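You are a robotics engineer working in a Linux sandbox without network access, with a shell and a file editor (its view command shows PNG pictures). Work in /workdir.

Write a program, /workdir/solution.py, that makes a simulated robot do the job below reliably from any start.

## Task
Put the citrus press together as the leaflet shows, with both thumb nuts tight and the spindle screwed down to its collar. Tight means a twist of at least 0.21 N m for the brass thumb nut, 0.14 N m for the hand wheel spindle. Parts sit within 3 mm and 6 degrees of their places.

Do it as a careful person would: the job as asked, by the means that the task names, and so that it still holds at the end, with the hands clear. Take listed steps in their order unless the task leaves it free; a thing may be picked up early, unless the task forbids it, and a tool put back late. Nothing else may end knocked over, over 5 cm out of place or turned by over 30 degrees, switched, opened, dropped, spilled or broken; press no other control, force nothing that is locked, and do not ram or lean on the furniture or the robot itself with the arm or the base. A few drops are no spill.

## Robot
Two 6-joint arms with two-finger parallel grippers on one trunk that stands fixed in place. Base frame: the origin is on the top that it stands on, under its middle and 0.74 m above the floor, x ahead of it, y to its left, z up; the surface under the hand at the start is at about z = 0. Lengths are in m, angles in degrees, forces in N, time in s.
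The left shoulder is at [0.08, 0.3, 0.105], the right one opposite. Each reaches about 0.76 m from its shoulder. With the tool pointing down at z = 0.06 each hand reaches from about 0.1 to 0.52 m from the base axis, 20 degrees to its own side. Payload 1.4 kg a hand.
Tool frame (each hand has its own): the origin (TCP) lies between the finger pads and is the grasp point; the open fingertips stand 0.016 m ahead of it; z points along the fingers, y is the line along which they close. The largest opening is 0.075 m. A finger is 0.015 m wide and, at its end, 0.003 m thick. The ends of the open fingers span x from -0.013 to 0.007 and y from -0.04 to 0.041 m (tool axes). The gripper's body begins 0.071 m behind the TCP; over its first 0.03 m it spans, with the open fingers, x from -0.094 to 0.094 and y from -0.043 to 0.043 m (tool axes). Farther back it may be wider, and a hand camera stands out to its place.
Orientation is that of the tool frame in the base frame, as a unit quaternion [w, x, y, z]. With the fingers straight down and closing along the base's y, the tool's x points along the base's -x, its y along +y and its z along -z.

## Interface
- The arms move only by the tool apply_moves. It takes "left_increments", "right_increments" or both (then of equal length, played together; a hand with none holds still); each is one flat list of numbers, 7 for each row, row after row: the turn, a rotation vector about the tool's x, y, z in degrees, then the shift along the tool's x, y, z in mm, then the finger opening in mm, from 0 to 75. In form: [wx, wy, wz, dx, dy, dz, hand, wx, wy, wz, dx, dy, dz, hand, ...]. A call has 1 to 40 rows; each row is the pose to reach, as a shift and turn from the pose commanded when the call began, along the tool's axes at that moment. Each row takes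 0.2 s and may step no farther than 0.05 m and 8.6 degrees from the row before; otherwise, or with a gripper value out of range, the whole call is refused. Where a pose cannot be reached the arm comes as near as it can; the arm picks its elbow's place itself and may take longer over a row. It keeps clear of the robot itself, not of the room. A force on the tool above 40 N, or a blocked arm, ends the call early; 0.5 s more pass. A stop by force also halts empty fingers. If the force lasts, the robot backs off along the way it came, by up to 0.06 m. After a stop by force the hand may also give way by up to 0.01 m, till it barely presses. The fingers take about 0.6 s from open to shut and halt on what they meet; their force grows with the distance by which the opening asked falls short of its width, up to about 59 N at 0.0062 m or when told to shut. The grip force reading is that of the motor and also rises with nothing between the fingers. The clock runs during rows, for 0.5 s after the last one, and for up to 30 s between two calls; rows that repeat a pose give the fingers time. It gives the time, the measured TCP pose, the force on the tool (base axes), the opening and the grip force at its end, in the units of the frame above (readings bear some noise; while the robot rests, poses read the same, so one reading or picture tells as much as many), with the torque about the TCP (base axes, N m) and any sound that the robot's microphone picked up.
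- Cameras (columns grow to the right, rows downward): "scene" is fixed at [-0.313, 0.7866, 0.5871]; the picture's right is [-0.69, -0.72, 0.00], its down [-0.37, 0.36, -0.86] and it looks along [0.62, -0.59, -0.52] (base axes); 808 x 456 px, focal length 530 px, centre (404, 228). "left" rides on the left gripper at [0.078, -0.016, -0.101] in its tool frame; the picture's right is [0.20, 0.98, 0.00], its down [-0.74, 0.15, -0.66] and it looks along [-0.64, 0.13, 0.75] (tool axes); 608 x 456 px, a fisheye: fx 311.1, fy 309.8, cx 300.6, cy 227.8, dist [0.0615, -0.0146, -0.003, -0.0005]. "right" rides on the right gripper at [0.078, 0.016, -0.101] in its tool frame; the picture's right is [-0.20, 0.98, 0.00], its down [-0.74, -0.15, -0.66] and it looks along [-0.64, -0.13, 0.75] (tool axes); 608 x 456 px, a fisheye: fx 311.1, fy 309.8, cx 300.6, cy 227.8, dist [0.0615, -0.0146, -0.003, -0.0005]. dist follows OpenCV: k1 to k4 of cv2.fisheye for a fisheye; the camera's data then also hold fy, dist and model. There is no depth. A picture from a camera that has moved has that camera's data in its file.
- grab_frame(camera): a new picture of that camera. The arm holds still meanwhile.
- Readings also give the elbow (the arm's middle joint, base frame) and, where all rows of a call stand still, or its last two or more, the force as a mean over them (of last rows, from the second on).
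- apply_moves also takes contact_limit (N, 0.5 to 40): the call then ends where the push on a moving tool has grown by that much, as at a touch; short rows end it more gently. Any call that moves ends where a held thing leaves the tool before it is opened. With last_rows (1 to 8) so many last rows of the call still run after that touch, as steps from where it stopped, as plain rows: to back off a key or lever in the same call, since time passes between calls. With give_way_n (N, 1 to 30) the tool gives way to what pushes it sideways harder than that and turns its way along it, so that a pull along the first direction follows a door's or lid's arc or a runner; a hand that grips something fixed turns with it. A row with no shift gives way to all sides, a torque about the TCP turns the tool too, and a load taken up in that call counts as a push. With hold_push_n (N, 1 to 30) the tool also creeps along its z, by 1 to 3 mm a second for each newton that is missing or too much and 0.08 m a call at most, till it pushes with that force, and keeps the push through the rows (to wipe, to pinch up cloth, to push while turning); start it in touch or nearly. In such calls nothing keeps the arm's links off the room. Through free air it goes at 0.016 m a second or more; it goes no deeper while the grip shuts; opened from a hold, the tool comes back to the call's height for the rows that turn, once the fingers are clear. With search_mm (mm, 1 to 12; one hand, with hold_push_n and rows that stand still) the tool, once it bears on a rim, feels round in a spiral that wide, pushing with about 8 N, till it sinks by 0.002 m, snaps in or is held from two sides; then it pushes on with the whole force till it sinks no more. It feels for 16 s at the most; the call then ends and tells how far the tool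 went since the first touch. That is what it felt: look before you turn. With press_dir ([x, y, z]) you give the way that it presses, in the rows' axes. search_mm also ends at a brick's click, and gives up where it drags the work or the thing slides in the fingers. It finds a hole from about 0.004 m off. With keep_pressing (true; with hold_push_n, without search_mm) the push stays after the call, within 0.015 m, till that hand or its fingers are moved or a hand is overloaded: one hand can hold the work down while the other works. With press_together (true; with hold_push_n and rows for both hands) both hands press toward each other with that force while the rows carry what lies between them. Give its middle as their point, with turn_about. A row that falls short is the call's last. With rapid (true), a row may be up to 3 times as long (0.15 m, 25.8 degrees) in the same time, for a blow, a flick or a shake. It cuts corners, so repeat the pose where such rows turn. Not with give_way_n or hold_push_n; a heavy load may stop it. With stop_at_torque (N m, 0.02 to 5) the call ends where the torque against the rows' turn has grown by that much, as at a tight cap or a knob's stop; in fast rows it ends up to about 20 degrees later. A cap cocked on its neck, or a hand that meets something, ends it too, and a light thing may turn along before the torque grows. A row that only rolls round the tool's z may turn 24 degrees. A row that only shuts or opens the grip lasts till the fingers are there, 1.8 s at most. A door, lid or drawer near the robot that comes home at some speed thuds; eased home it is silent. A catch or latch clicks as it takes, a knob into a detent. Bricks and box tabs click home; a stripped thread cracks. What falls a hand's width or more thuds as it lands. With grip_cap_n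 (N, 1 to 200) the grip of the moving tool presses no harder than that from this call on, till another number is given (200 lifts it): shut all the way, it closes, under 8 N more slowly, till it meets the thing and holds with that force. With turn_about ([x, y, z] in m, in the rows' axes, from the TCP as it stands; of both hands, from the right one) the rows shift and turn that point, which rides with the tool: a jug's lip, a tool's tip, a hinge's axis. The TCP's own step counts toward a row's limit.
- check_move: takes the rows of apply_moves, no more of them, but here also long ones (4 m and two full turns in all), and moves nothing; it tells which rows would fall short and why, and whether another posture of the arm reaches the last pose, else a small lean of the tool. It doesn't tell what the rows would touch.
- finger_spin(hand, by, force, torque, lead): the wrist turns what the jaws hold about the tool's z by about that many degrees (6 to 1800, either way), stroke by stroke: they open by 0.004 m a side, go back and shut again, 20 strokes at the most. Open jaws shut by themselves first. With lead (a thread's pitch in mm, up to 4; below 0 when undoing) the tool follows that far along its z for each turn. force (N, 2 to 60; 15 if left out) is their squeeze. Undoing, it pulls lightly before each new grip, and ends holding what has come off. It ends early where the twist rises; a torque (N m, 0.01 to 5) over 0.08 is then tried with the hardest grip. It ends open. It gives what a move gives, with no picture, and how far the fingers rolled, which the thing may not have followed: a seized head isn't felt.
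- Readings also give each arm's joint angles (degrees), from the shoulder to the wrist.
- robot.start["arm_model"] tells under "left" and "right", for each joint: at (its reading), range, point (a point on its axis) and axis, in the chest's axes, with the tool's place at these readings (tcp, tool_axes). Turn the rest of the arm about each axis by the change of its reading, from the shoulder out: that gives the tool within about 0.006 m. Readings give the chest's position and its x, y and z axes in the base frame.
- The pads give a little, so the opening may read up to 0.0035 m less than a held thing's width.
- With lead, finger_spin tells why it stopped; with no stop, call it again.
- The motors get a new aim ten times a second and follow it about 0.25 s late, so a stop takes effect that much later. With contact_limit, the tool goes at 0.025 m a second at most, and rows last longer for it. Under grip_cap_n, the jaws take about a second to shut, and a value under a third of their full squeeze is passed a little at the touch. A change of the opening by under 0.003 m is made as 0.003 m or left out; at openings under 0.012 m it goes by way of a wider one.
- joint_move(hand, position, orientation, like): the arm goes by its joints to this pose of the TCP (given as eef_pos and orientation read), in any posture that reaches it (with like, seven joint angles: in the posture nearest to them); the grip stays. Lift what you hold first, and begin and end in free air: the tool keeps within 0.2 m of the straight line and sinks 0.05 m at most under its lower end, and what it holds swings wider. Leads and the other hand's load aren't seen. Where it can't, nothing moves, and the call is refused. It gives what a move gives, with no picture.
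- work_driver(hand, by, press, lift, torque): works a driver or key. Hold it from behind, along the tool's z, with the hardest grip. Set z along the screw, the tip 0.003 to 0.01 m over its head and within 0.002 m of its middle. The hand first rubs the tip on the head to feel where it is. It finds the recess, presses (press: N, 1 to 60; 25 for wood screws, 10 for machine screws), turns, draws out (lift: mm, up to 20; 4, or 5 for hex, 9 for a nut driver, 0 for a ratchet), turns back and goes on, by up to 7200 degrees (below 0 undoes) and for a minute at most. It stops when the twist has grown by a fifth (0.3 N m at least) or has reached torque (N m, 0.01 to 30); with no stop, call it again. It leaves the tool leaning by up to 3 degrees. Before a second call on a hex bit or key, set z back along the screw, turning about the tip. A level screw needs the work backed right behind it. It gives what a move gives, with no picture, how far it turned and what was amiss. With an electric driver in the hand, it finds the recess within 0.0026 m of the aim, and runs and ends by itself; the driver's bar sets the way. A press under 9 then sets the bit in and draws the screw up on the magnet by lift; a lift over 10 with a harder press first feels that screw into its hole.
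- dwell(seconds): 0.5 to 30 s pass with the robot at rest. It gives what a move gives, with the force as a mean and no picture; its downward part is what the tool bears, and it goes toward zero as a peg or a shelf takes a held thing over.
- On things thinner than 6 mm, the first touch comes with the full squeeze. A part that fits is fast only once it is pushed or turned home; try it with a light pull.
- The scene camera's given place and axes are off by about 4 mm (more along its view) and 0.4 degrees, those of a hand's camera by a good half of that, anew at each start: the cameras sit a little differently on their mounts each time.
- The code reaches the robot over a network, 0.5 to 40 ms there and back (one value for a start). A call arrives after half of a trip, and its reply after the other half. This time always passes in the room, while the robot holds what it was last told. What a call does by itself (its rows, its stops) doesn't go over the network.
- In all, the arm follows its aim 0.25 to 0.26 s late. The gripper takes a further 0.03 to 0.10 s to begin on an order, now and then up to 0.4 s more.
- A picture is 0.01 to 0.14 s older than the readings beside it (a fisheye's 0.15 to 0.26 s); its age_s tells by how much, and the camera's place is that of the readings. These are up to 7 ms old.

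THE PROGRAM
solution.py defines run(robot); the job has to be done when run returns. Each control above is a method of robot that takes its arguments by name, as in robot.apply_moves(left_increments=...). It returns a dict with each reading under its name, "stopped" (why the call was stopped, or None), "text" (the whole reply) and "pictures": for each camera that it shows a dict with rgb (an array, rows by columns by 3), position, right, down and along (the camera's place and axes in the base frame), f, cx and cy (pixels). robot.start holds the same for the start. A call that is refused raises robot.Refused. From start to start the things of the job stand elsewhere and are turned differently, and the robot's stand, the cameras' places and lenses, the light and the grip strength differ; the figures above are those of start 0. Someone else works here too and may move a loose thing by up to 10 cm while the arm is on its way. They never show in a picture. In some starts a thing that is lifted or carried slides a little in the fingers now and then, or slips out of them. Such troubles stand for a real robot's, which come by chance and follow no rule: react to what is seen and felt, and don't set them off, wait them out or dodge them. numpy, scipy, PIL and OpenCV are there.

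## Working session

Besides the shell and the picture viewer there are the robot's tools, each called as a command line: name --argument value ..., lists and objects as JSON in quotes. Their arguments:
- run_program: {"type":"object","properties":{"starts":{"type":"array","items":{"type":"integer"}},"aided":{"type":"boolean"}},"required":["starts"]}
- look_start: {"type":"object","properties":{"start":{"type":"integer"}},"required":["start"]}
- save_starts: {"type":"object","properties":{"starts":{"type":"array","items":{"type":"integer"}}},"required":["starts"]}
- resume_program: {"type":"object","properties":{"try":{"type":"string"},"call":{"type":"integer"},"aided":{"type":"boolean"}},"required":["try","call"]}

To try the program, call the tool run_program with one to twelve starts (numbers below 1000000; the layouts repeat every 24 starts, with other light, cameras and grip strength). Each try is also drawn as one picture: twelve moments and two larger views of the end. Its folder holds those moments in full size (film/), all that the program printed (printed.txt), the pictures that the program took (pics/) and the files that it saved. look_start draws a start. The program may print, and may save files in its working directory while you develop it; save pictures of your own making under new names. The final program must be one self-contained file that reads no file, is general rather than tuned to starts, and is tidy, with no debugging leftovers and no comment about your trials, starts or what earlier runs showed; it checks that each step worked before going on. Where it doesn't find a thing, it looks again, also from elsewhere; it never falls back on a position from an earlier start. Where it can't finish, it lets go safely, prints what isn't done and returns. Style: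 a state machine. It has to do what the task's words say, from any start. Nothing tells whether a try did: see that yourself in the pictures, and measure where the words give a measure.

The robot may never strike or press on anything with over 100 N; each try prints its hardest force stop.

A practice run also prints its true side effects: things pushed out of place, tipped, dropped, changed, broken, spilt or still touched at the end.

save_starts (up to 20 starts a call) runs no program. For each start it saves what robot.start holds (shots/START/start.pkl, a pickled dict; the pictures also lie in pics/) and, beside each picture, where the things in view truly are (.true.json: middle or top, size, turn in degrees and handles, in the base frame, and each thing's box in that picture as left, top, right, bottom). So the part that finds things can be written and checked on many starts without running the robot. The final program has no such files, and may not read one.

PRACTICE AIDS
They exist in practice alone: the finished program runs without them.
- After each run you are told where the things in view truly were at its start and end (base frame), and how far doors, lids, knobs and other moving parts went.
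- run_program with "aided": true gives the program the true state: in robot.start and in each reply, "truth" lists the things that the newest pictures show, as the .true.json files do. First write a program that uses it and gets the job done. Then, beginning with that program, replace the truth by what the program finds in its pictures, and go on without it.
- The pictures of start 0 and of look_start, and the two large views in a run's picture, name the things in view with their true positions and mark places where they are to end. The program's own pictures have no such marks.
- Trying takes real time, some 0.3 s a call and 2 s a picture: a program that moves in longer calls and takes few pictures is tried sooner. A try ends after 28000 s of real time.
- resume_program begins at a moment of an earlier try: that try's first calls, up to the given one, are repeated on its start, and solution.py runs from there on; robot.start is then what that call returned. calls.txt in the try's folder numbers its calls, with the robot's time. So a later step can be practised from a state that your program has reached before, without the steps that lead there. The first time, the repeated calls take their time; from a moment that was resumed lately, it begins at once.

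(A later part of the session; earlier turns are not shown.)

```bash
cd /workdir && cat src/50_scene.py
```

```text
# ---------------------------------------------------------------------------------------------
# The scene: where everything is, and how well that is known
# ---------------------------------------------------------------------------------------------
@dataclass(eq=False)
class Thing:
    """A part. Its pose is relative to its holder: the table (None), an arm's tool or another thing."""
    kind: Kind
    slot: slice
    pose: np.ndarray = None
    holder: object = None
    fitted: bool = False  # it has its place in the press
    tight: bool = False  # it has been tightened on its thread
    dropped: bool = False  # it may lie any way up
    agreement: float = 0.0  # how well its outline met the picture when it was last found

    @property
    def name(self):
        return self.kind.name

    @property
    def rests(self):
        return [*self.kind.rests, *self.kind.tumbles * self.dropped]

    @property
    def holds(self):
        return [*self.kind.holds, *self.kind.rescues * self.dropped]

    def world(self):
        if self.holder is None:
            return self.pose
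        return (self.holder.tool() if isinstance(self.holder, Arm) else self.holder.world()) @ self.pose


@dataclass
class Sighting:
    """What one picture says on the twist of a thing against the camera."""
    twist: np.ndarray
    information: np.ndarray
    pull: np.ndarray
    agreement: float
    count: int


FEW_POINTS = 14
SILL = 90.0  # a sill or the like may stand out of the wall by nearly this much


class Scene:
    def __init__(self, start):
        size = len(CALIBRATION)
        self.arms = [Arm('left', start, 0), Arm('right', start, size)]
        kinds = (BASE, LEAFLET, BOARD, YOKE, SIEVE, CONE, NUT, NUT, SLEEVE, SLEEVE, SPINDLE, CRADLE, FUNNEL, CUP, DOME)
        self.things = [Thing(kind, slice(2 * size + 6 * i, 2 * size + 6 * i + 6)) for i, kind in enumerate(kinds)]
        self.base = self.things[0]
        self.covariance = np.diag(np.r_[CALIBRATION_SPREAD, CALIBRATION_SPREAD, np.zeros(6 * len(kinds))] ** 2)
        self.last_read = {arm: arm.read for arm in self.arms}
        chest = 1000 * np.array(start['chest position'])
        foot = Shape(Lathe([(0, 0), (58, 0), (58, 8), (48, 8), (48, 150), (0, 150)]), box((-37, 37), (-101, 101), (0, 12)))
        mast = Shape(Lathe([(0, 0), (56, 0), (56, 110), (0, 110)]),
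                     Block([(x + lean, y, z) for x in (-35, 35) for y in (-35, 35) for lean, z in ((0, 100), (-160, 700))]))
        self.fixtures = [(foot, arm.foot) for arm in self.arms] + [(mast, shift(*chest[:2]))]
        # Until the wall is found, it may stand anywhere beyond the room that the arms take up at the start.
        normals = turn(Z, np.arange(0, 360, 15))[:, :3, X]
        taken = [(normals @ centres[0].T + radii).max(1) for centres, radii in (arm.balls(arm.q, OPEN) for arm in self.arms)]
        taken += [normals @ arm.foot[:3, 3] + 255 for arm in self.arms]
        self.walls, self.wall_found = np.c_[normals, np.max(taken, 0) + SILL], False

    def other(self, arm):
        return self.arms[arm is self.arms[0]]

    def all(self, kind):
        return [thing for thing in self.things if thing.kind is kind]

    def known(self):
        return [thing for thing in self.things if thing.pose is not None]

    def tall_things(self):
        return [thing for thing in self.known() if thing.kind is LEAFLET]

    # --- the filter ---

    def arm_slopes(self, arm, read, lag, camera=False):
        """How the tool or the camera moves (as a twist in the base frame) with the filter's state."""
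        links = link_poses(arm.root, read + arm.joint_error(read, lag))
        slopes = np.zeros((6, len(self.covariance)))
        slopes[:, arm.slot] = np.hstack([joint_twists(links) * term for term in arm.error_terms(read, lag)]
                                        + [adjoint(arm.root @ shift(z=-105)), adjoint(links[-1] @ arm.mount) * camera])
        return slopes

    def slopes(self, thing):
        """The same for a thing, or for whatever may hold one."""
        if thing is None:
            return np.zeros((6, len(self.covariance)))
        if isinstance(thing, Arm):
            return self.arm_slopes(thing, thing.read, thing.aim - thing.read)
        slopes = self.slopes(thing.holder)
        slopes[:, thing.slot] = adjoint(thing.world())
        return slopes

    def moved(self, arm, read):
        """The passing errors of an arm's joints are forgotten as the joints move."""
        change = np.abs(read - self.last_read[arm])
        self.last_read[arm] = read
        kept = np.exp(-change / 12 - 0.15 * np.tanh(change / 0.3))
        cells = np.arange(arm.slot.start, arm.slot.stop)[PASSING]
        arm.calibration[PASSING] *= kept
        self.covariance[cells] *= kept[:, None]
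        self.covariance[:, cells] *= kept
        self.covariance[cells, cells] += (1 - kept ** 2) * CALIBRATION_SPREAD[PASSING] ** 2

    def put(self, thing, world, holder, spread, frame=None):
        """Take a thing to be at a pose from now on, forgetting what was known before."""
        thing.holder, thing.pose = holder, shift()
        thing.pose = inverse(thing.world()) @ world
        self.covariance[thing.slot] = self.covariance[:, thing.slot] = 0
        self.loosen(thing, spread, frame)

    def loosen(self, thing, spread, frame=None):
        """Allow for a twist of that spread, in the given frame or else upright at the thing's middle."""
        world = thing.world()
        if frame is None:
            frame = shift(*carry(world, [thing.kind.shape.middle * [1, 1, 0.3]])[0])
        root = adjoint(inverse(world) @ frame) * spread
        self.covariance[thing.slot, thing.slot] += root @ root.T

    def doubt(self, thing, point, against):
        """Covariance (3 x 3, base frame) of a point of a thing against another thing or a tool."""
        lever = adjoint(shift(*-carry(thing.world(), [point])[0]))[3:]
        slopes = lever @ (self.slopes(thing) - self.slopes(against))
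        return slopes @ self.covariance @ slopes.T

    def relative_slopes(self, view, thing):
        return adjoint(inverse(thing.world())) @ (self.slopes(thing) - self.arm_slopes(view.arm, view.read, view.lag, True))

    def absorb(self, slopes, information, pull):
        """The Kalman update for a measurement in information form."""
        shared = self.covariance @ slopes.T
        gain = shared @ np.linalg.inv(np.eye(len(pull)) + information @ slopes @ shared)
        change = gain @ pull
        self.covariance -= gain @ information @ shared.T
        self.covariance = (self.covariance + self.covariance.T) / 2
        for arm in self.arms:
            arm.calibration += change[arm.slot]
        for thing in self.known():
            thing.pose = thing.pose @ twisted(change[thing.slot])

    # --- fitting outlines ---

    def hidden(self, view, points, things):
        eye, hidden = view.camera()[:3, 3], view.screened(points)
        for shape, pose in self.fixtures + [(thing.kind.shape, thing.world()) for thing in things]:
            hidden |= shape.hides(carry(inverse(pose), [eye])[0], carry(inverse(pose), points))
        return hidden

    def visible_edges(self, view, thing, world):
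        """The edge points (in its own axes) that a thing at that pose would show in the view."""
        shape, relative = thing.kind.shape, inverse(view.camera()) @ world
        middle = carry(relative, [shape.middle])[0]
        if angle_between(middle, np.eye(3)[Z]) > 60 + np.degrees(shape.size / length(middle)) or length(middle) > 800:
            return np.zeros((2, 0, 3))
        eye = inverse(relative)[:3, 3]
        points, directions = shape.edges(eye, np.clip(length(middle) / 75, max(1.5, shape.size / 45), 12))
        shown = view.lens.covers(view.lens.pixels(carry(relative, points))) & (length(np.cross(unit(points - eye), directions)) > 0.25)
        shown[shown] = ~shape.hides(eye, points[shown])
        others = [other for other in self.known() if other is not thing]
        shown[shown] = ~self.hidden(view, carry(world, points[shown]), others)
        return points[shown], directions[shown]

    def sight(self, view, thing):
        """Fit a thing's outline to a picture, within what is known of its pose. None if too little shows."""
        world = thing.world()
        relative = inverse(view.camera()) @ world
        points, directions = self.visible_edges(view, thing, world)
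        if len(points) < FEW_POINTS:
            return None
        slopes = self.relative_slopes(view, thing)
        prior = slopes @ self.covariance @ slopes.T + 1e-6 * np.eye(6)
        outline, twist = Outline(view, relative, points, directions), np.zeros(6)
        doubt = outline.doubt(prior)
        if doubt > 1.5:
            twist = outline.search(prior)
        for spreads in ((2.5, 2, 1.5), (1.5, 1.2, 1), (1, 0.8, 0.7, 0.7))[0 if doubt > 8 else 1 if doubt > 1.5 else 2:]:
            if twist.any():
                points, directions = self.visible_edges(view, thing, world @ twisted(twist))
                if len(points) < FEW_POINTS:
                    return None
                outline = Outline(view, relative @ twisted(twist), points, directions)
            outline.find_edges(round(2 * spreads[0]) + 2)
            start = twist
            for spread in spreads:
                information, pull = outline.match(twist - start, spread)
                pull = pull + information @ start
                twist = np.linalg.solve(information + np.linalg.inv(prior), pull)
        # The edges of one picture err together: by a shift, by their scale and by a slight turn.
        eye, middle = inverse(relative)[:3, 3], points.mean(0)
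        pixel = length(middle - eye) / view.lens.focal[0]
        share = pixel / np.sqrt((length(points - middle) ** 2).mean())
        facing = Rotation.align_vectors([middle - eye], [[0, 0, 1]])[0].as_matrix()
        common = adjoint(pose_of(facing, middle)) * [15 * share, 15 * share, 6 * share, 0.15 * pixel, 0.15 * pixel,
                                                     0.25 * share * length(middle - eye)]
        weaken = np.linalg.inv(np.eye(6) + information @ common @ common.T)
        return Sighting(twist, weaken @ information, weaken @ pull, outline.agreement.mean(), len(points))

    def measure(self, view, things=None):
        """Update the scene from a picture. Returns the sighting of each thing that should show in it."""
        self.moved(view.arm, view.read)
        sightings = {}
        for thing in self.known() if things is None else things:
            sighting = self.sight(view, thing)
            if sighting:
                sightings[thing] = sighting
                if sighting.agreement > thing.kind.agreement and thing.kind is not LEAFLET:
                    self.absorb(self.relative_slopes(view, thing), sighting.information, sighting.pull)
        self.moved(view.arm, view.arm.read)
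        return sightings

    def refit(self, view, thing, spreads, frame=None, least=None):
        """Measure a thing that may have shifted by a little, or else by up to about one of the growing spreads.

        Returns whether it was found, or None if too little of it shows.
        """
        before, fits, least = self.state(), [], least or thing.kind.agreement
        first, *wider = np.asarray(spreads, float)
        for spread, penalty in [(0.1 * first, 0), (0.4 * first, 0.015), (first, 0.035)] + [(each, 0.07) for each in wider]:
            self.loosen(thing, spread, frame)
            sighting = self.measure(view, [thing]).get(thing)
            if sighting:
                fits.append((sighting.agreement - penalty, sighting.agreement, self.state()))
            self.restore(before)
            if not sighting or sighting.agreement > max(0.5, thing.agreement - 0.04):
                break
        if not fits:
            return None
        merit, agreement, state = max(fits, key=lambda fit: fit[0])
        if merit < least:
            return False
        self.restore(state)
        thing.agreement = agreement
        return True

    # --- finding things ---

    def state(self):
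        return (self.covariance.copy(), dict(self.last_read), [arm.calibration.copy() for arm in self.arms],
                [(thing.pose, thing.holder) for thing in self.things])

    def restore(self, state):
        covariance, last_read, calibrations, poses = state
        self.covariance, self.last_read = covariance.copy(), dict(last_read)
        for arm, calibration in zip(self.arms, calibrations):
            arm.calibration = calibration.copy()
        for thing, (pose, holder) in zip(self.things, poses):
            thing.pose, thing.holder = pose, holder

    def best_views(self, views, thing, count):
        """The views that show the most of a thing from the nearest."""
        world, worth = thing.world(), []
        for view in views:
            points, _ = self.visible_edges(view, thing, world)
            worth.append(len(points) / length(view.camera()[:3, 3] - world[:3, 3]) * (len(points) >= FEW_POINTS))
        return [views[i] for i in np.argsort(worth)[::-1][:count] if worth[i]]

    def try_out(self, thing, guesses, views, holder=None):
        """Fit a thing to several views from each guess (merit, pose, spread). Keep the best, if it is good."""
        before, best, best_score = self.state(), None, thing.kind.agreement
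        for merit, pose, spread in guesses:
            self.put(thing, pose, holder, spread)
            chosen = self.best_views(views, thing, 4)
            for view in chosen[:2]:
                self.measure(view, [thing])
            scores = [sighting.agreement for view in chosen[::-1] for sighting in self.measure(view, [thing]).values()]
            score = np.sum(scores) / (len(scores) + 0.3) + 0.5 * (merit - 0.2)
            if score > best_score:
                best, best_score = self.state(), score
            self.restore(before)
        if best:
            self.restore(best)
            thing.agreement = best_score
        return best is not None

    def free(self, xy):
        """Whether the middle of a further thing could be at these places on the table."""
        points = np.c_[xy, np.full(len(xy), 10)]
        taken = (points @ self.walls[:, :3].T > self.walls[:, 3] - 25).any(1) & self.wall_found
        taken |= np.min([length(points - arm.foot[:3, 3]) for arm in self.arms], 0) > 800
        for shape, pose in self.fixtures + [(thing.kind.shape, thing.world()) for thing in self.known()]:
            inside = carry(inverse(pose), points)
            taken |= ((inside > shape.low - [10, 10, 0]) & (inside < shape.high + 10)).all(1) & (shape.gap(inside) < 35)
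        return ~taken

    def detect(self, thing, overhead):
        """Look for a thing on the table where nothing else is. Returns whether it was found."""
        thing.pose, thing.holder, guesses = None, None, []
        for rest in thing.rests:
            spread = [0.02, 0.02, 3 if thing.kind.period else 0.02, 3, 3, 0.1] if rest[Z, Z] > 0.99 else [0.7, 0.7, 4, 3, 3, 0.4]
            guesses += [(merit, pose, spread) for merit, pose in overhead.candidates(thing.kind, rest, self.free)]
        guesses.sort(key=lambda guess: -guess[0])
        guesses = [guess for guess in guesses[:4 + 4 * thing.dropped] if guess[0] > 0.6 * guesses[0][0]]
        return self.try_out(thing, guesses, overhead.views)

    def detect_base(self, views):
        """Find the base in a single picture, as the arms' pictures do not agree before it has calibrated them."""
        guesses = [(*guess, view) for view in views
                   for guess in Overhead(self, [view]).candidates(BASE, shift(), self.free, 1)]
        before = self.state()
        for _, pose, view in sorted(guesses, key=lambda guess: -guess[0])[:3]:
            self.put(self.base, pose, None, [0.02, 0.02, 20, 100, 100, 0.1])
            ray = unit(carry(inverse(pose), [view.camera()[:3, 3]])[0])
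            information = np.diag([0, 0, 1, 1, 1, 1]) / 25 - np.outer(np.r_[0, 0, 0, ray], np.r_[0, 0, 0, ray]) / 25
            self.absorb(self.relative_slopes(view, self.base), information, np.zeros(6))
            sighting = self.measure(view).get(self.base)
            if sighting and sighting.agreement > BASE.agreement + 0.1:
                self.calibrate([other for other in views if other is not view])
                return True
            self.restore(before)
        return False

    def wall_behind(self, leaflet, overhead):
        """The plane of the wall: it stands behind the leaflet, and along the table's edges."""
        wall = overhead.straightest(leaflet.pose) @ shift(y=LEAFLET.shape.high[Y] + 10)
        return np.array([[*wall[:3, Y], wall[:3, Y] @ wall[:3, 3]]])

    def detect_wall(self, views):
        """Look for the leaflet and the wall. They count as found once further pictures show them where they were."""
        leaflet, = self.all(LEAFLET)
        before, leaflet.pose = leaflet.pose, None
        overhead = Overhead(self, views)
        if self.detect(leaflet, overhead):
            wall = self.wall_behind(leaflet, overhead)
            if min(wall[0, 3] - wall[0, :3] @ pose[:3, 3] for pose in [self.base.pose] + [arm.foot for arm in self.arms]) < 100:
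                leaflet.pose = None
            elif before is not None and (np.abs(twist_of(inverse(before) @ leaflet.pose)) < [1, 1, 10, 40, 40, 5]).all():
                self.walls, self.wall_found = wall, True
        return self.wall_found

    def calibrate(self, views):
        """Measure the base in the views, in each turn taking the one that leaves the least room for a mistake."""
        edges = {view: self.visible_edges(view, self.base, self.base.world()) for view in views}
        views = [view for view in views if len(edges[view][0]) > 5 * FEW_POINTS]

        def risk(view):
            slopes = self.relative_slopes(view, self.base)
            outline = Outline(view, inverse(view.camera()) @ self.base.world(), *edges[view])
            return (outline.doubt(slopes @ self.covariance @ slopes.T) + 2) / len(outline.pixels)

        while views:
            view = min(views, key=risk)
            views.remove(view)
            self.measure(view, [self.base])
```

```bash
cd /workdir && cat src/60_planner.py
```

```text
# ---------------------------------------------------------------------------------------------
# Planning: clearance, routes, grasps and viewpoints
# ---------------------------------------------------------------------------------------------
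ROOMY = 30.0  # more clearance than this is no better
# On its way a hand keeps clear of the height of what has not been found yet, or may have been moved.
TALLEST, SLEEVE_TOPS, CRUISE = 265.0, 100.0, 48.0
LIFT = 72.0  # a part is lifted and lowered straight by this much
SHOVE = 36.0  # a finger pushes a part aside by about this much
SWING_ROOM = 12.0  # the fingers open this much wider to swing back round a threaded part
STEADY_WRIST = 74.0  # with the wrist bent farther to the side, the hand cannot be steered finely
JOINT_COST = np.array([1.3, 1.3, 1.3, 0.8, 0.7, 0.6])
HIGH = np.array([0, -40, 93, 69, 0, 0], float)  # drawn in, above everything on the table


@dataclass(eq=False)
class Place:
    """A pose at which a part is taken or set down, and from how far above it goes straight there."""
    world: np.ndarray
    rise: float = LIFT
    holder: Thing = None  # the base, if the place is in the press
    threaded: bool = False


def ball_gaps(centres, radii, other_centres, other_radii):
    squares = (centres ** 2).sum(-1)[..., :, None] + (other_centres ** 2).sum(-1)[..., None, :]
    squares -= 2 * centres @ np.swapaxes(other_centres, -1, -2)
    return (np.sqrt(np.abs(squares)) - radii[:, None] - other_radii).min((-1, -2))


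def gape(width):
    """How wide the fingers open round a part."""
    return min(max(width + 9, 17), OPEN)


def load_balls(thing, pose):
    """Balls along the rims and flanks of a thing that lies at that pose in the tool."""
    points, _ = thing.kind.shape.edges(np.array([500.0, 0, 0]), 11)
    points = points[np.unique(np.round(points / 9), axis=0, return_index=True)[1]]
    return np.c_[carry(pose, points), np.full(len(points), 2)]


class Planner:
    def __init__(self, scene):
        self.scene, self.floor = scene, TALLEST
        self.shunned = []  # arms and tool poses with which something has gone wrong

    def clearance(self, arm, q, opening, load=(), ignore=(), floor=None, alone=False):
        """The least gap (mm) that the arm has in each posture.

        With a floor, the hand has to keep above that height; without, the fingertips and the load
        may go down to the table. With `alone` the other arm is taken to have gone aside.
        """
        reachable, q = np.atleast_1d(arm.leeway(q)) > 0, np.nan_to_num(q)
        centres, radii = arm.balls(q, opening, load)
        count, fingers = len(load), 2 * len(FINGER_BALLS)
        hand = count + fingers + len(arm.hand_balls)
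        gaps = centres[..., 2] - radii - (floor or 0)
        gaps[:, -len(LINK_BALLS[1]):] = ROOMY
        if floor is None:
            gaps[:, :count] = ROOMY
            tips = gaps[:, count:count + fingers]
            tips += np.tile(np.clip(FINGER_BALLS[:, 2] + 25, 0, ROOMY), 2) * np.clip(tips / 1.5, 0, 1)
        to_wall = (self.scene.walls[:, 3] - centres @ self.scene.walls[:, :3].T).min(-1) - radii
        gaps = np.minimum(gaps, np.minimum(to_wall, 6 + 14 * to_wall / SILL))
        things = [thing for thing in self.scene.known() if thing not in ignore and thing.holder is not arm]
        for index, (shape, pose) in enumerate(self.scene.fixtures + [(thing.kind.shape, thing.world()) for thing in things]):
            near = length(centres - carry(pose, [shape.middle])[0]) < shape.size + radii + ROOMY
            if index < len(self.scene.fixtures):
                near[:, -len(LINK_BALLS[1]):] = False
            if near.any():
                gap = shape.gap(carry(inverse(pose), centres[near])) - np.broadcast_to(radii, near.shape)[near]
                gaps[near] = np.minimum(gaps[near], np.where(gap < 45 - radii[near.nonzero()[1]], gap, ROOMY))
        upper = slice(-len(LINK_BALLS[1]) - 2, None)
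        least = np.minimum(gaps.min(1), ball_gaps(centres[:, :hand], radii[:hand], centres[:, upper], radii[upper]))
        least = np.minimum(least, 2 * arm.body_gap(q) - 15)
        other, bulk = self.scene.other(arm), upper if alone else slice(None)
        other_centres, other_radii = other.balls(other.aside if alone else np.vstack([other.q, *other.ahead]), OPEN)
        for posture in other_centres:
            least = np.minimum(least, ball_gaps(centres, radii, posture[bulk], other_radii[bulk]) - 18)
        return np.where(reachable, np.minimum(least, ROOMY), -ROOMY)

    def route(self, arm, goal):
        """Postures that lead to the goal on straight joint moves, by a lazily checked road map; or None."""
        load = load_balls(arm.load, arm.load.pose) if arm.load else ()
        ends = np.array([np.clip(arm.q, *(arm.limits + arm.calibration[ZERO, None] + [3, -3]).T), goal])

        def room(q):
            return self.clearance(arm, q, arm.opening, load, floor=self.floor)

        end_room = room(ends)

        def passable(a, b, margin):
            q = np.linspace(a, b, int(np.abs((b - a) * JOINT_COST).max() / 2) + 2)
            from_ends = np.abs((q[:, None] - ends) * JOINT_COST).max(2)
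            return (room(q) >= np.minimum((end_room - 2 + np.maximum(from_ends - 4, 0) / 2).min(1), margin)).all()

        if passable(*ends, 20):
            return [goal]
        high = np.array([HIGH + [end[0], 0, 0, 0, 0, 0] for end in ends])
        nodes = [ends] + [ends + share * (high - ends) for share in (0.25, 0.5, 1)] + [high + [0, -18, 14, 8, 0, 0]]
        nodes += [arm.solve(shift(z=rise) @ arm.tool(ends)) for rise in (40, 90, 150)]
        nodes += [ends - [0, back, 0, 0, 0, 0] for back in (12, 25)]
        for count, margin in ((30, 20), (100, 20), (150, 12)):
            between = RANDOM.uniform(size=(count, 1))
            lifted = RANDOM.uniform(size=(count, 1))
            nodes.append((1 - lifted) * (ends[0] + between * (ends[1] - ends[0])) + lifted * (high[0] + between * (high[1] - high[0]))
                         + RANDOM.normal(size=(count, 6)) * np.sqrt(count) * [1.5, 2, 2, 2, 2, 3])
            stops = np.vstack(nodes)
            stops = np.vstack([ends, stops[2:][room(stops[2:]) > margin - 5]])
            cost = length((stops[:, None] - stops) * JOINT_COST) + 15
            checked = set()
            for _ in range(150):
                distance, before = dijkstra(cost, indices=1, return_predecessors=True)
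                if distance[0] > 5000:
                    break
                path = [0]
                while path[-1] != 1:
                    path.append(before[path[-1]])
                for a, b in zip(path, path[1:]):
                    if (a, b) not in checked and not passable(stops[a], stops[b], margin):
                        cost[a, b] = cost[b, a] = 1e4
                        break
                    checked.add((a, b))
                else:
                    return list(stops[path[1:]])
        return None

    def viewpoint(self, arm, points, distances=(150, 260), avoid=(), elevations=(25, 85), subjects=(), unlike=()):
        """A posture from which the arm's camera sees the points well, across the directions to avoid."""
        scene, middle, count = self.scene, np.mean(points, 0), 1500
        distance = RANDOM.uniform(*distances, count)
        toward = heading(middle - arm.foot[:3, 3]) + RANDOM.uniform(-110, 110, count)
        sight = pointing(toward, 90 - RANDOM.uniform(*elevations, count))
        ahead = turn(Y, RANDOM.uniform(10, 34, count)) @ turn(X, RANDOM.uniform(-18, 18, count))
        tools = sight @ turn(Z, RANDOM.uniform(-40, 40, count)) @ ahead
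        eyes = middle - distance[:, None] * sight[:, :3, Z]
        tools[:, :3, 3] = eyes - tools[:, :3, :3] @ arm.mount[:3, 3]
        q = arm.solve(tools)
        worth = -distance / 150 - length(np.nan_to_num(q - arm.q) * JOINT_COST) / 300
        for direction in avoid:
            worth += 2 * np.minimum(length(np.cross(sight[:, :3, Z], unit(direction))), 0.85)
        if len(unlike):
            worth += length(np.nan_to_num(q[:, None] - unlike)).min(1) / 20
        chosen = np.flatnonzero(arm.leeway(q) > 4)
        chosen = chosen[np.argsort(-worth[chosen])[:250]]
        if len(chosen):
            chosen = chosen[self.clearance(arm, q[chosen], arm.opening, floor=self.floor) > 18][:40]
        screens = [thing for thing in scene.known() if thing not in subjects]
        for index in chosen:
            view = View(arm, scene.other(arm), q=q[index])
            shown = view.lens.covers(view.lens.pixels(carry(inverse(view.camera()), points)))
            hidden = (~shown | scene.hidden(view, points, screens)).mean()
            worth[index] -= 4 * hidden + 10 * (hidden > 0.7)
        chosen = chosen[worth[chosen] > -8]
        return q[chosen[worth[chosen].argmax()]] if len(chosen) else None

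    def sight_lines(self, view, points):
        """How well a view shows each of some points on the table."""
        camera = view.camera()
        worth = sight_worth(view.lens, camera, points)
        shown = worth > 0
        worth[shown] *= ~self.scene.hidden(view, points[shown], self.scene.known())
        return worth

    def vantage(self, arm, points, wanted):
        """The posture that shows the most of the wanted points on the table."""
        q = RANDOM.uniform((-125, -55, 25, 10, -75, -112), (125, 50, 135, 85, 75, 112), (6000, 6))
        q = q[(arm.leeway(q) > 4) & (arm.tool(q)[:, Z, 3] > self.floor + 30)][:2500]
        q = q[self.clearance(arm, q, arm.opening, floor=self.floor) > 20][:250]
        if not len(q):
            return None
        some = RANDOM.choice(len(points), 250, p=wanted / wanted.sum())
        cameras = arm.tool(q) @ arm.mount
        worth = sight_worth(arm.lens, cameras, points[some])
        shown, inside = worth > 0, carry(inverse(cameras), points[some])
        for shape, pose in hand_shapes(inverse(arm.mount), arm.opening):
            worth[shown] *= ~shape.hides(np.linalg.inv(pose)[:3, 3], carry(np.linalg.inv(pose), inside[shown]))
        effort = 1 + length((q - arm.q) * JOINT_COST) / 500
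        best = np.argsort(-worth.sum(1) / effort)[:10]
        gains = np.array([self.sight_lines(View(arm, self.scene.other(arm), q=q[i]), points) @ wanted for i in best])
        return q[best[(gains / effort[best]).argmax()]]

    # --- taking and placing ---

    def ease(self, arm, tools, rise, opening, thing):
        """How easily the arm can work at each tool pose, and straight above it; below zero if it cannot."""
        heights = np.linspace(0, rise, int(rise / 35) + 2)
        q = arm.solve(shift(z=heights[:, None]) @ tools)
        leeway = arm.leeway(q).min(0)
        room, reachable = np.zeros(len(tools)), leeway > 1
        if reachable.any():
            gaps = self.clearance(arm, q[:, reachable].reshape(-1, 6), opening, ignore=[thing], alone=True)
            room[reachable] = gaps.reshape(len(heights), -1).min(0)
        ease = 10 + 14 * np.tanh(room / 12) + 7 * np.tanh(leeway / 6) - np.clip(np.abs(q[0, :, 4]) - STEADY_WRIST, 0, 9)
        for shunned in (tool for owner, tool in self.shunned if owner is arm):
            alike = (tools[:, :3, :3] * shunned[:3, :3]).sum((1, 2)) > 1 + 2 * np.cos(np.radians(22))
            ease[alike & (length(tools[:, :3, 3] - shunned[:3, 3]) < 60)] *= 0.65
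        return np.where(reachable & (room > 1.5), ease, -1)

    def widest(self, arm, tool, rise, thing, width):
        """The widest opening that is of use round a part, as far as there is room for it."""
        q = arm.solve(shift(z=np.linspace(0, rise, 4)) @ tool)
        for opening in np.minimum(width + np.array([20, 14]), OPEN):
            if self.clearance(arm, q, opening, ignore=[thing]).min() >= min(self.clearance(arm, q, gape(width), ignore=[thing]).min(), 6):
                return max(opening, gape(width))
        return gape(width)

    def lane(self, arm, tool, opening, thing=None, hold=None, alone=True):
        """Tool poses on a straight way from a tight place to a roomier one; None if there is none."""
        load = load_balls(thing, inverse(hold)) if thing else ()
        ways = np.vstack([pointing(np.arange(0, 360, 15), tilt)[:, :3, Z] for tilt in (90, 125)] + [(0, 0, 1)])
        ways = np.vstack([ways, tool[:3, X], -tool[:3, X], -tool[:3, Z]])
        ways = ways[ways[:, Z] > -0.3]

        def room(tools):
            return self.clearance(arm, arm.solve(tools), opening, load, [thing], self.floor, alone)

        first = room(tool[None])[0]
        least, best, most = np.full(len(ways), ROOMY), [], first
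        for distance in np.arange(12, 290, 12):
            if most > 19 or not len(ways):
                break
            tools = pose_of(np.eye(3), distance * ways) @ tool
            gaps = room(tools)
            least = np.minimum(least, gaps)
            keep = least > min(first - 1.5, 4)
            choice = np.argmax(np.where(least >= least.max() - 3, np.minimum(gaps, 20) + least / 10, -ROOMY))
            if keep[choice] and gaps[choice] > min(most + 1, 19):
                best, most = [tools[choice]], gaps[choice]
            ways, least = ways[keep], least[keep]
        return best if most > 11 else None

    def options(self, arm, thing, world, rise, holds):
        """For each hold the tool poses (by the part's turns) that have the part at `world`, and their ease."""
        tools = world @ thing.kind.turns() @ np.array([hold.tool for hold in holds])[:, None]
        ease = np.full(tools.shape[:2], -1.0)
        for width in {hold.width for hold in holds}:
            some = [hold.width == width for hold in holds]
            ease[some] = self.ease(arm, tools[some].reshape(-1, 4, 4), rise, gape(width), thing).reshape(sum(some), -1)
        slant = np.degrees(np.arcsin(np.abs(tools[..., Z, Y])))
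        return tools, np.where(ease > 0, ease - slant / 2, ease)

    def swings(self, arm, thing, seat, rise, holds):
        """As `options`, but with how many degrees the hand can swing the part clockwise from each pose."""
        holds = [Hold(hold.tool, hold.width + SWING_ROOM, 0) for hold in holds]
        tools, ease = self.options(arm, thing, seat, rise, holds)
        free = (ease > 0) & (self.options(arm, thing, shift(z=6) @ seat, 0, holds)[1] > 21)
        free &= np.abs(arm.solve(tools)[..., 4]) < STEADY_WRIST
        runs = np.cumprod([np.roll(free, steps, 1) for steps in range(22)], 0).sum(0)
        return tools, 7.5 * (runs - 1)

    def placings(self, arm, thing, goal, holds):
        """The options at a goal; on a thread, the easier the farther the hand can swing."""
        if not goal.threaded:
            return self.options(arm, thing, goal.world, goal.rise, holds)
        tools, spans = self.swings(arm, thing, goal.world, goal.rise, holds)
        return tools, np.where(spans > 20, 14 + np.minimum(spans, 100) / 7 + spans / 200, -1)

    def accesses(self, arm, thing, hold, tools, ease, rise):
        """Those of the tool poses for a hold that have a lane, the easiest first: each index with its lane."""
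        for index in np.argsort(-ease)[:6]:
            if ease[index] > 0:
                lane = self.lane(arm, shift(z=rise) @ tools[index], gape(hold.width), thing, hold.tool)
                if lane is not None:
                    yield index, lane

    def takings(self, thing, start):
        """The ways to take a thing from a place: each arm and hold with its options."""
        holds = thing.holds
        return [(arm, hold, (tools, ease, start.rise)) for arm in self.scene.arms
                for hold, tools, ease in zip(holds, *self.options(arm, thing, start.world, start.rise, holds)) if ease.max() > 0]

    def transfer(self, thing, takings, goal):
        """The best of some takings that gets a thing to a goal: its worth, arm and hold; or None."""
        choices = []
        for arm in {arm for arm, *_ in takings}:
            holds, starts = zip(*[(hold, start) for owner, hold, start in takings if owner is arm])
            for hold, start, tools, ease in zip(holds, starts, *self.placings(arm, thing, goal, holds)):
                if ease.max() > 0:
                    worth = min(start[1].max(), ease.max()) + 0.3 * ease.max() - hold.drawback
                    choices.append((worth, arm, hold, start, (tools, ease, goal.rise)))
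        for worth, arm, hold, *ends in sorted(choices, key=lambda choice: -choice[0])[:10]:
            if all(any(self.accesses(arm, thing, hold, *end)) for end in ends):
                return worth, arm, hold
        return None

    def room_for(self, thing, points):
        """The gap that a thing would have to all others, for each of some sets of its points."""
        solids = self.scene.fixtures + [(other.kind.shape, other.world()) for other in self.scene.known() if other is not thing]
        gaps = np.min([shape.gap(carry(inverse(pose), points.reshape(-1, 3))) for shape, pose in solids], 0)
        return gaps.reshape(len(points), -1).min(1)

    def spots(self, thing):
        """Free places where a thing can be set down: as it normally rests or, if it has fallen over, on its side."""
        kind, (board,), count = thing.kind, self.scene.all(BOARD), 250
        rests = np.array([kind.rests[0], *kind.tumbles[:thing.dropped]])
        spots = shift(RANDOM.uniform(100, 520, count), RANDOM.uniform(-400, 400, count)) @ turn(Z, RANDOM.uniform(0, 360, count))
        spots = spots @ rests[RANDOM.integers(len(rests), size=count)]
        spots = list(spots[self.room_for(thing, carry(spots, load_balls(thing, shift())[:, :3])) > 22])
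        if kind in PERCHES and board.pose is not None:
            spots[60:60] = board.world() @ PERCHES[kind] @ turn(Z, np.arange(25, 160, 13) if kind.period else [0])
        return map(Place, spots)

    def stopover(self, thing, takings, goal):
        """The best way to get a thing to its goal in two transfers: worth, first arm and hold, and spot; or None."""
        found = []
        for tried, spot in enumerate(self.spots(thing) if takings else ()):
            if len(found) >= 5 - tried // 25 and max((option[0] for option in found), default=0) > 29 - len(found) - tried / 12:
                break
            first = self.transfer(thing, takings, spot)
            second = first and self.transfer(thing, self.takings(thing, spot), goal)
            if second:
                found.append((min(first[0], second[0]), *first[1:], spot))
        return max(found, key=lambda option: option[0], default=None)

    def shove(self, thing):
        """How an open finger can push a thing clear of its neighbours: the arm, its hold and the shift; or None."""
        world, count, choices = thing.world(), 30000, []
        points = carry(world, thing.kind.shape.edges(np.array([500.0, 0, 0]), 4)[0])
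        for arm in self.scene.arms:
            tools = pointing(heading((world - arm.foot)[:3, 3]) + RANDOM.uniform(-50, 50, count), RANDOM.uniform(0, 48, count))
            tools = tools @ turn(Z, RANDOM.uniform(-40, 40, count))
            touches, sides = RANDOM.choice(points, count) + RANDOM.normal(size=(count, 3)), RANDOM.choice([-1, 1], count)
            tools[:, :3, 3] = touches
            tools = tools @ shift(0, sides * (OPEN / 2 - RANDOM.uniform(1, 10, count)), -RANDOM.uniform(5, 11, count))
            ways = SHOVE * unit(sides[:, None] * tools[:, :3, Y] * [1, 1, 0])
            path = np.array([shift(z=height) @ tools for height in (0, 12, 28, LIFT)] + [pose_of(np.eye(3), ways) @ tools])
            able = np.arange(count)
            for poses, ignore in zip(path, [()] * 4 + [[thing]]):
                able = able[arm.leeway(arm.solve(poses[able])) > 3]
                if len(able):
                    able = able[self.clearance(arm, arm.solve(poses[able]), OPEN, ignore=ignore, alone=True) > 0.3]
            if len(able):  # the farther a point of the thing is from the finger, the less it moves
                moved = np.clip(0.9 - length(points[:, :2] - touches[able, None, :2]) / 70, 0, 1)
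                worth = self.room_for(thing, points + ways[able, None] * moved[..., None])
                worth += np.minimum(self.clearance(arm, arm.solve(tools[able]), OPEN, ignore=[thing], alone=True), 6) - touches[able, Z] / 6
                best = able[worth.argmax()]
                choices.append((worth.max(), arm, Hold(inverse(world) @ tools[best], OPEN, 0), shift(*ways[best])))
        return max(choices, key=lambda choice: choice[0])[1:] if choices else None

    def best_swing(self, thing, goal):
        """The arm, hold and turn from which a threaded part is turned best, and by how much; or None."""
        holds, choices = thing.kind.holds, []
        for arm in self.scene.arms:
            for hold, tools, spans in zip(holds, *self.swings(arm, thing, goal.world, goal.rise, holds)):
                choices.append((spans.max() - 12 * hold.drawback, arm, hold, tools, spans))
        for _, arm, hold, tools, spans in sorted(choices, key=lambda choice: -choice[0])[:8]:
            if spans.max() > 20 and any(self.accesses(arm, thing, hold, tools, spans - spans.max() + 20, goal.rise)):
                return arm, hold, tools, spans
        return None
```

```bash
cd /workdir && cat src/70_rig.py src/80_lookout.py
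```

```text
# ---------------------------------------------------------------------------------------------
# Moving and looking
# ---------------------------------------------------------------------------------------------
MAX_ROWS = 40


def row_lengths(tools):
    """The steps between tool poses, as shares of the longest row that is used."""
    steps = twist_of(inverse(tools[:-1]) @ tools[1:])
    return np.maximum(length(steps[:, :3]) / 7.5, length(steps[:, 3:]) / 42)


def easing(count):
    """Shares of a way for about so many rows, with a gentle end."""
    shares = np.arange(1, count + 1) / count
    return np.r_[shares[:-1], 1 - 0.4 / count, 1 - 0.12 / count, 1] if count > 1 else shares


class Rig:
    def __init__(self, robot, scene, planner):
        self.robot, self.scene, self.planner = robot, scene, planner

    def play(self, arm, aims, grip=None, **options):
        """Send rows of joint aims (as the robot reckons them), with one opening for all or one for each.

        Returns why they were cut short, if they were.
        """
        grips = np.broadcast_to(arm.grip if grip is None else np.clip(grip, 0, OPEN), len(aims))
        aims = np.vstack([arm.aim, aims])
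        pieces = np.ceil(row_lengths(arm.drawn_tool(aims)) / 1.11).clip(1).astype(int)
        aims = np.vstack([np.linspace(a, b, count + 1)[1:] for a, b, count in zip(aims, aims[1:], pieces)])
        grips, arm.grip = np.repeat(grips, pieces), float(grips[-1])
        for first in range(0, len(aims), MAX_ROWS):
            batch = aims[first:first + MAX_ROWS]
            rows = twist_of(inverse(arm.drawn_tool(arm.aim)) @ arm.drawn_tool(batch))
            rows = np.c_[rows, grips[first:first + MAX_ROWS]]
            try:
                reply = self.robot.apply_moves(**{arm.name + '_increments': rows.round(4).ravel().tolist()}, **options)
            except self.robot.Refused as refusal:
                raise Setback(f'the move was refused ({refusal})') from None
            for each in self.scene.arms:
                each.take(reply)
            self.scene.moved(arm, arm.read)
            short = next((f'{key}: {reply[key]}' for key in reply if 'out of reach' in key), None)
            if reply['stopped'] or short:
                # A stop sets the aim to the reading; before a row that is out of reach, the aim stays at the last one.
                passed = np.vstack([arm.aim, batch])
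                misses = np.abs(passed - arm.read).max(1)
                arm.aim = arm.read.copy() if reply['stopped'] or misses.min() > 1.3 else passed[misses.argmin()]
                return reply['stopped'] or short
            arm.aim = batch[-1]
        return None

    def must_play(self, arm, aims, grip=None, **options):
        cut = self.play(arm, aims, grip, **options)
        if cut:
            raise Setback(f'the {arm.name} arm was stopped ({cut})')

    def follow(self, arm, stops, grip=None):
        """Go through postures on straight joint moves, easing in and out of each."""
        aims, here = [], arm.aim
        for stop in stops:
            line = np.linspace(here, arm.reading_for(stop) + arm.leads.mean(0), 60)
            steps = np.maximum(row_lengths(arm.drawn_tool(line)), np.abs(line[1] - line[0]).max() / 9) + 1e-6
            covered = np.r_[0, np.cumsum(steps)]
            count = int(np.ceil(covered[-1] + 1.2))
            speeds = np.minimum(1, 0.4 * np.minimum(np.arange(count) + 1, count - np.arange(count)))
            shares = np.interp(np.cumsum(speeds) / speeds.sum() * covered[-1], covered, np.linspace(0, 1, len(line)))
            aims.append(here + shares[:, None] * (line[-1] - here))
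            here = line[-1]
        self.must_play(arm, np.vstack(aims + [here]), grip)

    def travel(self, arm, goal, grip=None):
        """Take an arm to a posture, if there is a free way. Returns whether there is."""
        stops = self.planner.route(arm, goal)
        if stops:
            self.follow(arm, stops, grip)
        return bool(stops)

    def rise(self, arm):
        """Lift a hand straight up out of whatever is round it, tilting it no more than it must."""
        tool, stops = arm.tool(), []
        out = turn(Z, heading(tool[:3, 3] - arm.foot[:3, 3]))
        tools = out @ turn(Y, -np.arange(0.0, 50)) @ inverse(out) @ tool
        for height in np.arange(tool[Z, 3] + 25, TALLEST + 65, 25):
            tools[:, :3, 3] = [*tool[:2, 3], height]
            q = arm.solve(tools)
            stops.append(q[np.argmax(arm.leeway(q) > 2)])
        self.must_play(arm, arm.reading_for(np.array(stops)))
        self.follow(arm, [HIGH + [arm.q[0], 0, 0, 0, 0, 0]])

    def park(self, arm):
        """Take an arm out of the other's way: aside or, where that is not known to be free, drawn in."""
        for parked in (arm.aside, HIGH + [35 * arm.side, 0, 0, 0, 0, 0]):
            if np.abs(arm.q - parked).max() < 8:
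                return
            if self.planner.clearance(arm, parked, OPEN)[0] > 5 and self.travel(arm, parked):
                return
        print(f'The {arm.name} arm finds no free way to draw in.')

    def slide(self, arm, tools, pace=10.0, **manner):
        """Move the tool on straight lines through poses, by `pace` mm a row; the manner is that of `lead`."""
        path = [arm.tool()]
        for index, tool in enumerate(tools):
            start, way = path[-1], twist_of(inverse(path[-1]) @ tool)
            count = int(np.ceil(max(length(way[3:]) / pace, length(way[:3]) / min(0.7 * pace, 7), 0.1)))
            shares = easing(count) if index == len(tools) - 1 else np.arange(1, count + 1) / count
            path += list(start @ twisted(shares[:, None] * way))
        return self.lead(arm, np.array(path[1:]), **manner)

    def lead(self, arm, tools, push=None, grip=None, relax=True, **options):
        """Go through tool poses, one a row, with each joint aimed ahead by its friction.

        A new opening is taken up before the move. With a push (N, downward) the tool is taken to
        touch something; without, the joints' leads are corrected by how well they arrive.
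        """
        q = arm.solve(tools)
        if (arm.leeway(q) < -1.5).any():
            raise Setback(f'the {arm.name} arm cannot reach there')
        reads, middle = np.vstack([arm.read, arm.reading_for(q)]), arm.leads.mean(0)
        reached, ways = arm.read, [np.zeros(6)]
        for read in reads[1:]:
            moving = np.abs(read - reached) > 0.035
            ways.append(np.where(moving, np.sign(read - reached), ways[-1]))
            reached = np.where(moving, read, reached)
        aims = reads[1:] + middle + np.array(ways[1:]) * (arm.leads[1] - middle)
        aims = np.vstack([aims, aims[-1], reads[-1] + middle if relax else aims[-1]])
        if push:
            aims += push * arm.yielding(q[-1]) * np.minimum(np.arange(1, len(aims) + 1) / 3, 1)[:, None]
        if grip is not None:
            aims = np.vstack([np.tile(arm.read + middle, (3, 1)), aims])
            grip = np.r_[arm.grip, np.full(len(aims) - 1, grip)]
        cut = self.play(arm, np.clip(aims, *(arm.limits + [-1.5, 1.5]).T), grip, **options)
        if push is None and not cut:
            change = np.clip(0.7 * (reads[-1] - arm.read), -0.3, 0.3) * np.abs(ways[-1])
            arm.leads += change * (0.6 + 0.4 * ways[-1] * [[-1], [1]])
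            middle, half = arm.leads.mean(0), np.clip((arm.leads[1] - arm.leads[0]) / 2, 0.4 * FRICTION, 1.8 * FRICTION)
            arm.leads = np.clip(middle, -2.5, 2.5) + half * [[-1], [1]]
        return cut

    def glide(self, arm, tools, pace=14.0, **manner):
        """Slide, where nothing should stop the arm."""
        cut = self.slide(arm, tools, pace, **manner) if len(tools) else None
        if cut:
            raise Setback(f'the {arm.name} arm was stopped ({cut})')

    def settle(self, arm, tool, points, tolerance, upright=0.4):
        """Nudge the tool till some points (in its axes) are where that pose has them; height counts by `upright`.

        Returns by how much they still miss.
        """
        for nudges in range(6):
            miss = length((carry(arm.tool(), points) - carry(tool, points)) * [1, 1, upright]).max()
            if miss < tolerance * (1 + 0.15 * nudges) or nudges == 5:
                return miss
            self.glide(arm, [tool], 5)

    def shut(self, arm, force):
        self.must_play(arm, [arm.aim] * 3, 0, grip_cap_n=force)

    def open(self, arm, opening):
        """Take the strain off the arm, then open the fingers."""
        if self.play(arm, [arm.read + arm.leads.mean(0)] * 4, [arm.grip, arm.grip, opening, opening]):
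            self.play(arm, [arm.aim] * 3, opening)

    def look(self, arm):
        picture = self.robot.grab_frame(camera=arm.name)['pictures'][arm.name]
        return View(arm, self.scene.other(arm), picture['rgb'])


class Lookout:
    """Finds things on the table, with both hands' cameras."""

    def __init__(self, scene, planner, rig):
        self.scene, self.planner, self.rig = scene, planner, rig
        xy = np.stack(np.meshgrid(np.arange(-190, 800, 35), np.arange(-700, 740, 35)), -1).reshape(-1, 2)
        self.points = np.c_[xy, np.full(len(xy), 12.0)]
        self.begin()

    def begin(self, near=None):
        """Start a new search with no pictures, above all round a place."""
        self.views, self.near = [], near

    def wanted(self):
        """How much a further picture of each point of the table is wanted."""
        scene, points = self.scene, self.points
        reach = np.min([length(points - arm.foot[:3, 3]) for arm in scene.arms], 0)
        wanted = np.clip((720 - reach) / 120, 0, 1) * scene.free(points[:, :2])
        if self.near is None:
            wanted *= 0.25 + np.exp(-(length((points - [320, 50, 0]) * [1, 0.65, 0]) / 350) ** 2)
        else:
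            wanted *= 0.03 + np.exp(-(length((points - self.near)[:, :2]) / 130) ** 2)
        return wanted * np.exp(-sum(self.planner.sight_lines(view, points) for view in self.views) / 0.6)

    def sweep(self, arms, count):
        """Take so many pictures with each arm."""
        for arm in arms:
            self.rig.park(self.scene.other(arm))
            wanted = self.wanted()
            for _ in range(count):
                q = self.planner.vantage(arm, self.points, wanted)
                if q is not None and self.visit(arm, q):
                    wanted *= np.exp(-self.planner.sight_lines(self.views[-1], self.points) / 0.6)

    def visit(self, arm, q):
        arrived = self.rig.travel(arm, q, OPEN)
        if arrived:
            self.views.append(self.rig.look(arm))
        return arrived

    def study_base(self, arms, count):
        """Calibrate the arms by pictures of the base, from postures unlike those so far."""
        base = self.scene.base
        for arm in arms:
            self.rig.park(self.scene.other(arm))
            for _ in range(count):
                points = carry(base.world(), [(x, y, z) for x in (-80, 80) for y, z in ((-55, 16), (55, 16), (0, 130))])
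                so_far = np.array([view.read for view in self.views if view.arm is arm] or [arm.read])
                q = self.planner.viewpoint(arm, points, (270, 430), elevations=(30, 80), subjects=[base], unlike=so_far)
                if q is not None and self.visit(arm, q):
                    self.scene.calibrate(self.views[-1:])

    def missing(self):
        return [thing for thing in self.scene.things if thing.pose is None]

    def recognise(self, overhead):
        """Look for the missing things in the pictures so far."""
        scene = self.scene
        board, = scene.all(BOARD)
        for thing in self.missing():
            if thing.kind is SLEEVE and board.pose is not None:
                pegs = [peg for peg in board.world() @ PEGS if all(
                    length(other.world()[:3, 3] - peg[:3, 3]) > 20 for other in scene.known() if other.kind is SLEEVE)]
                if scene.try_out(thing, [(0.2, peg, [1, 1, 0.02, 2, 2, 0.5]) for peg in pegs], self.views):
                    continue
            scene.detect(thing, overhead)
```

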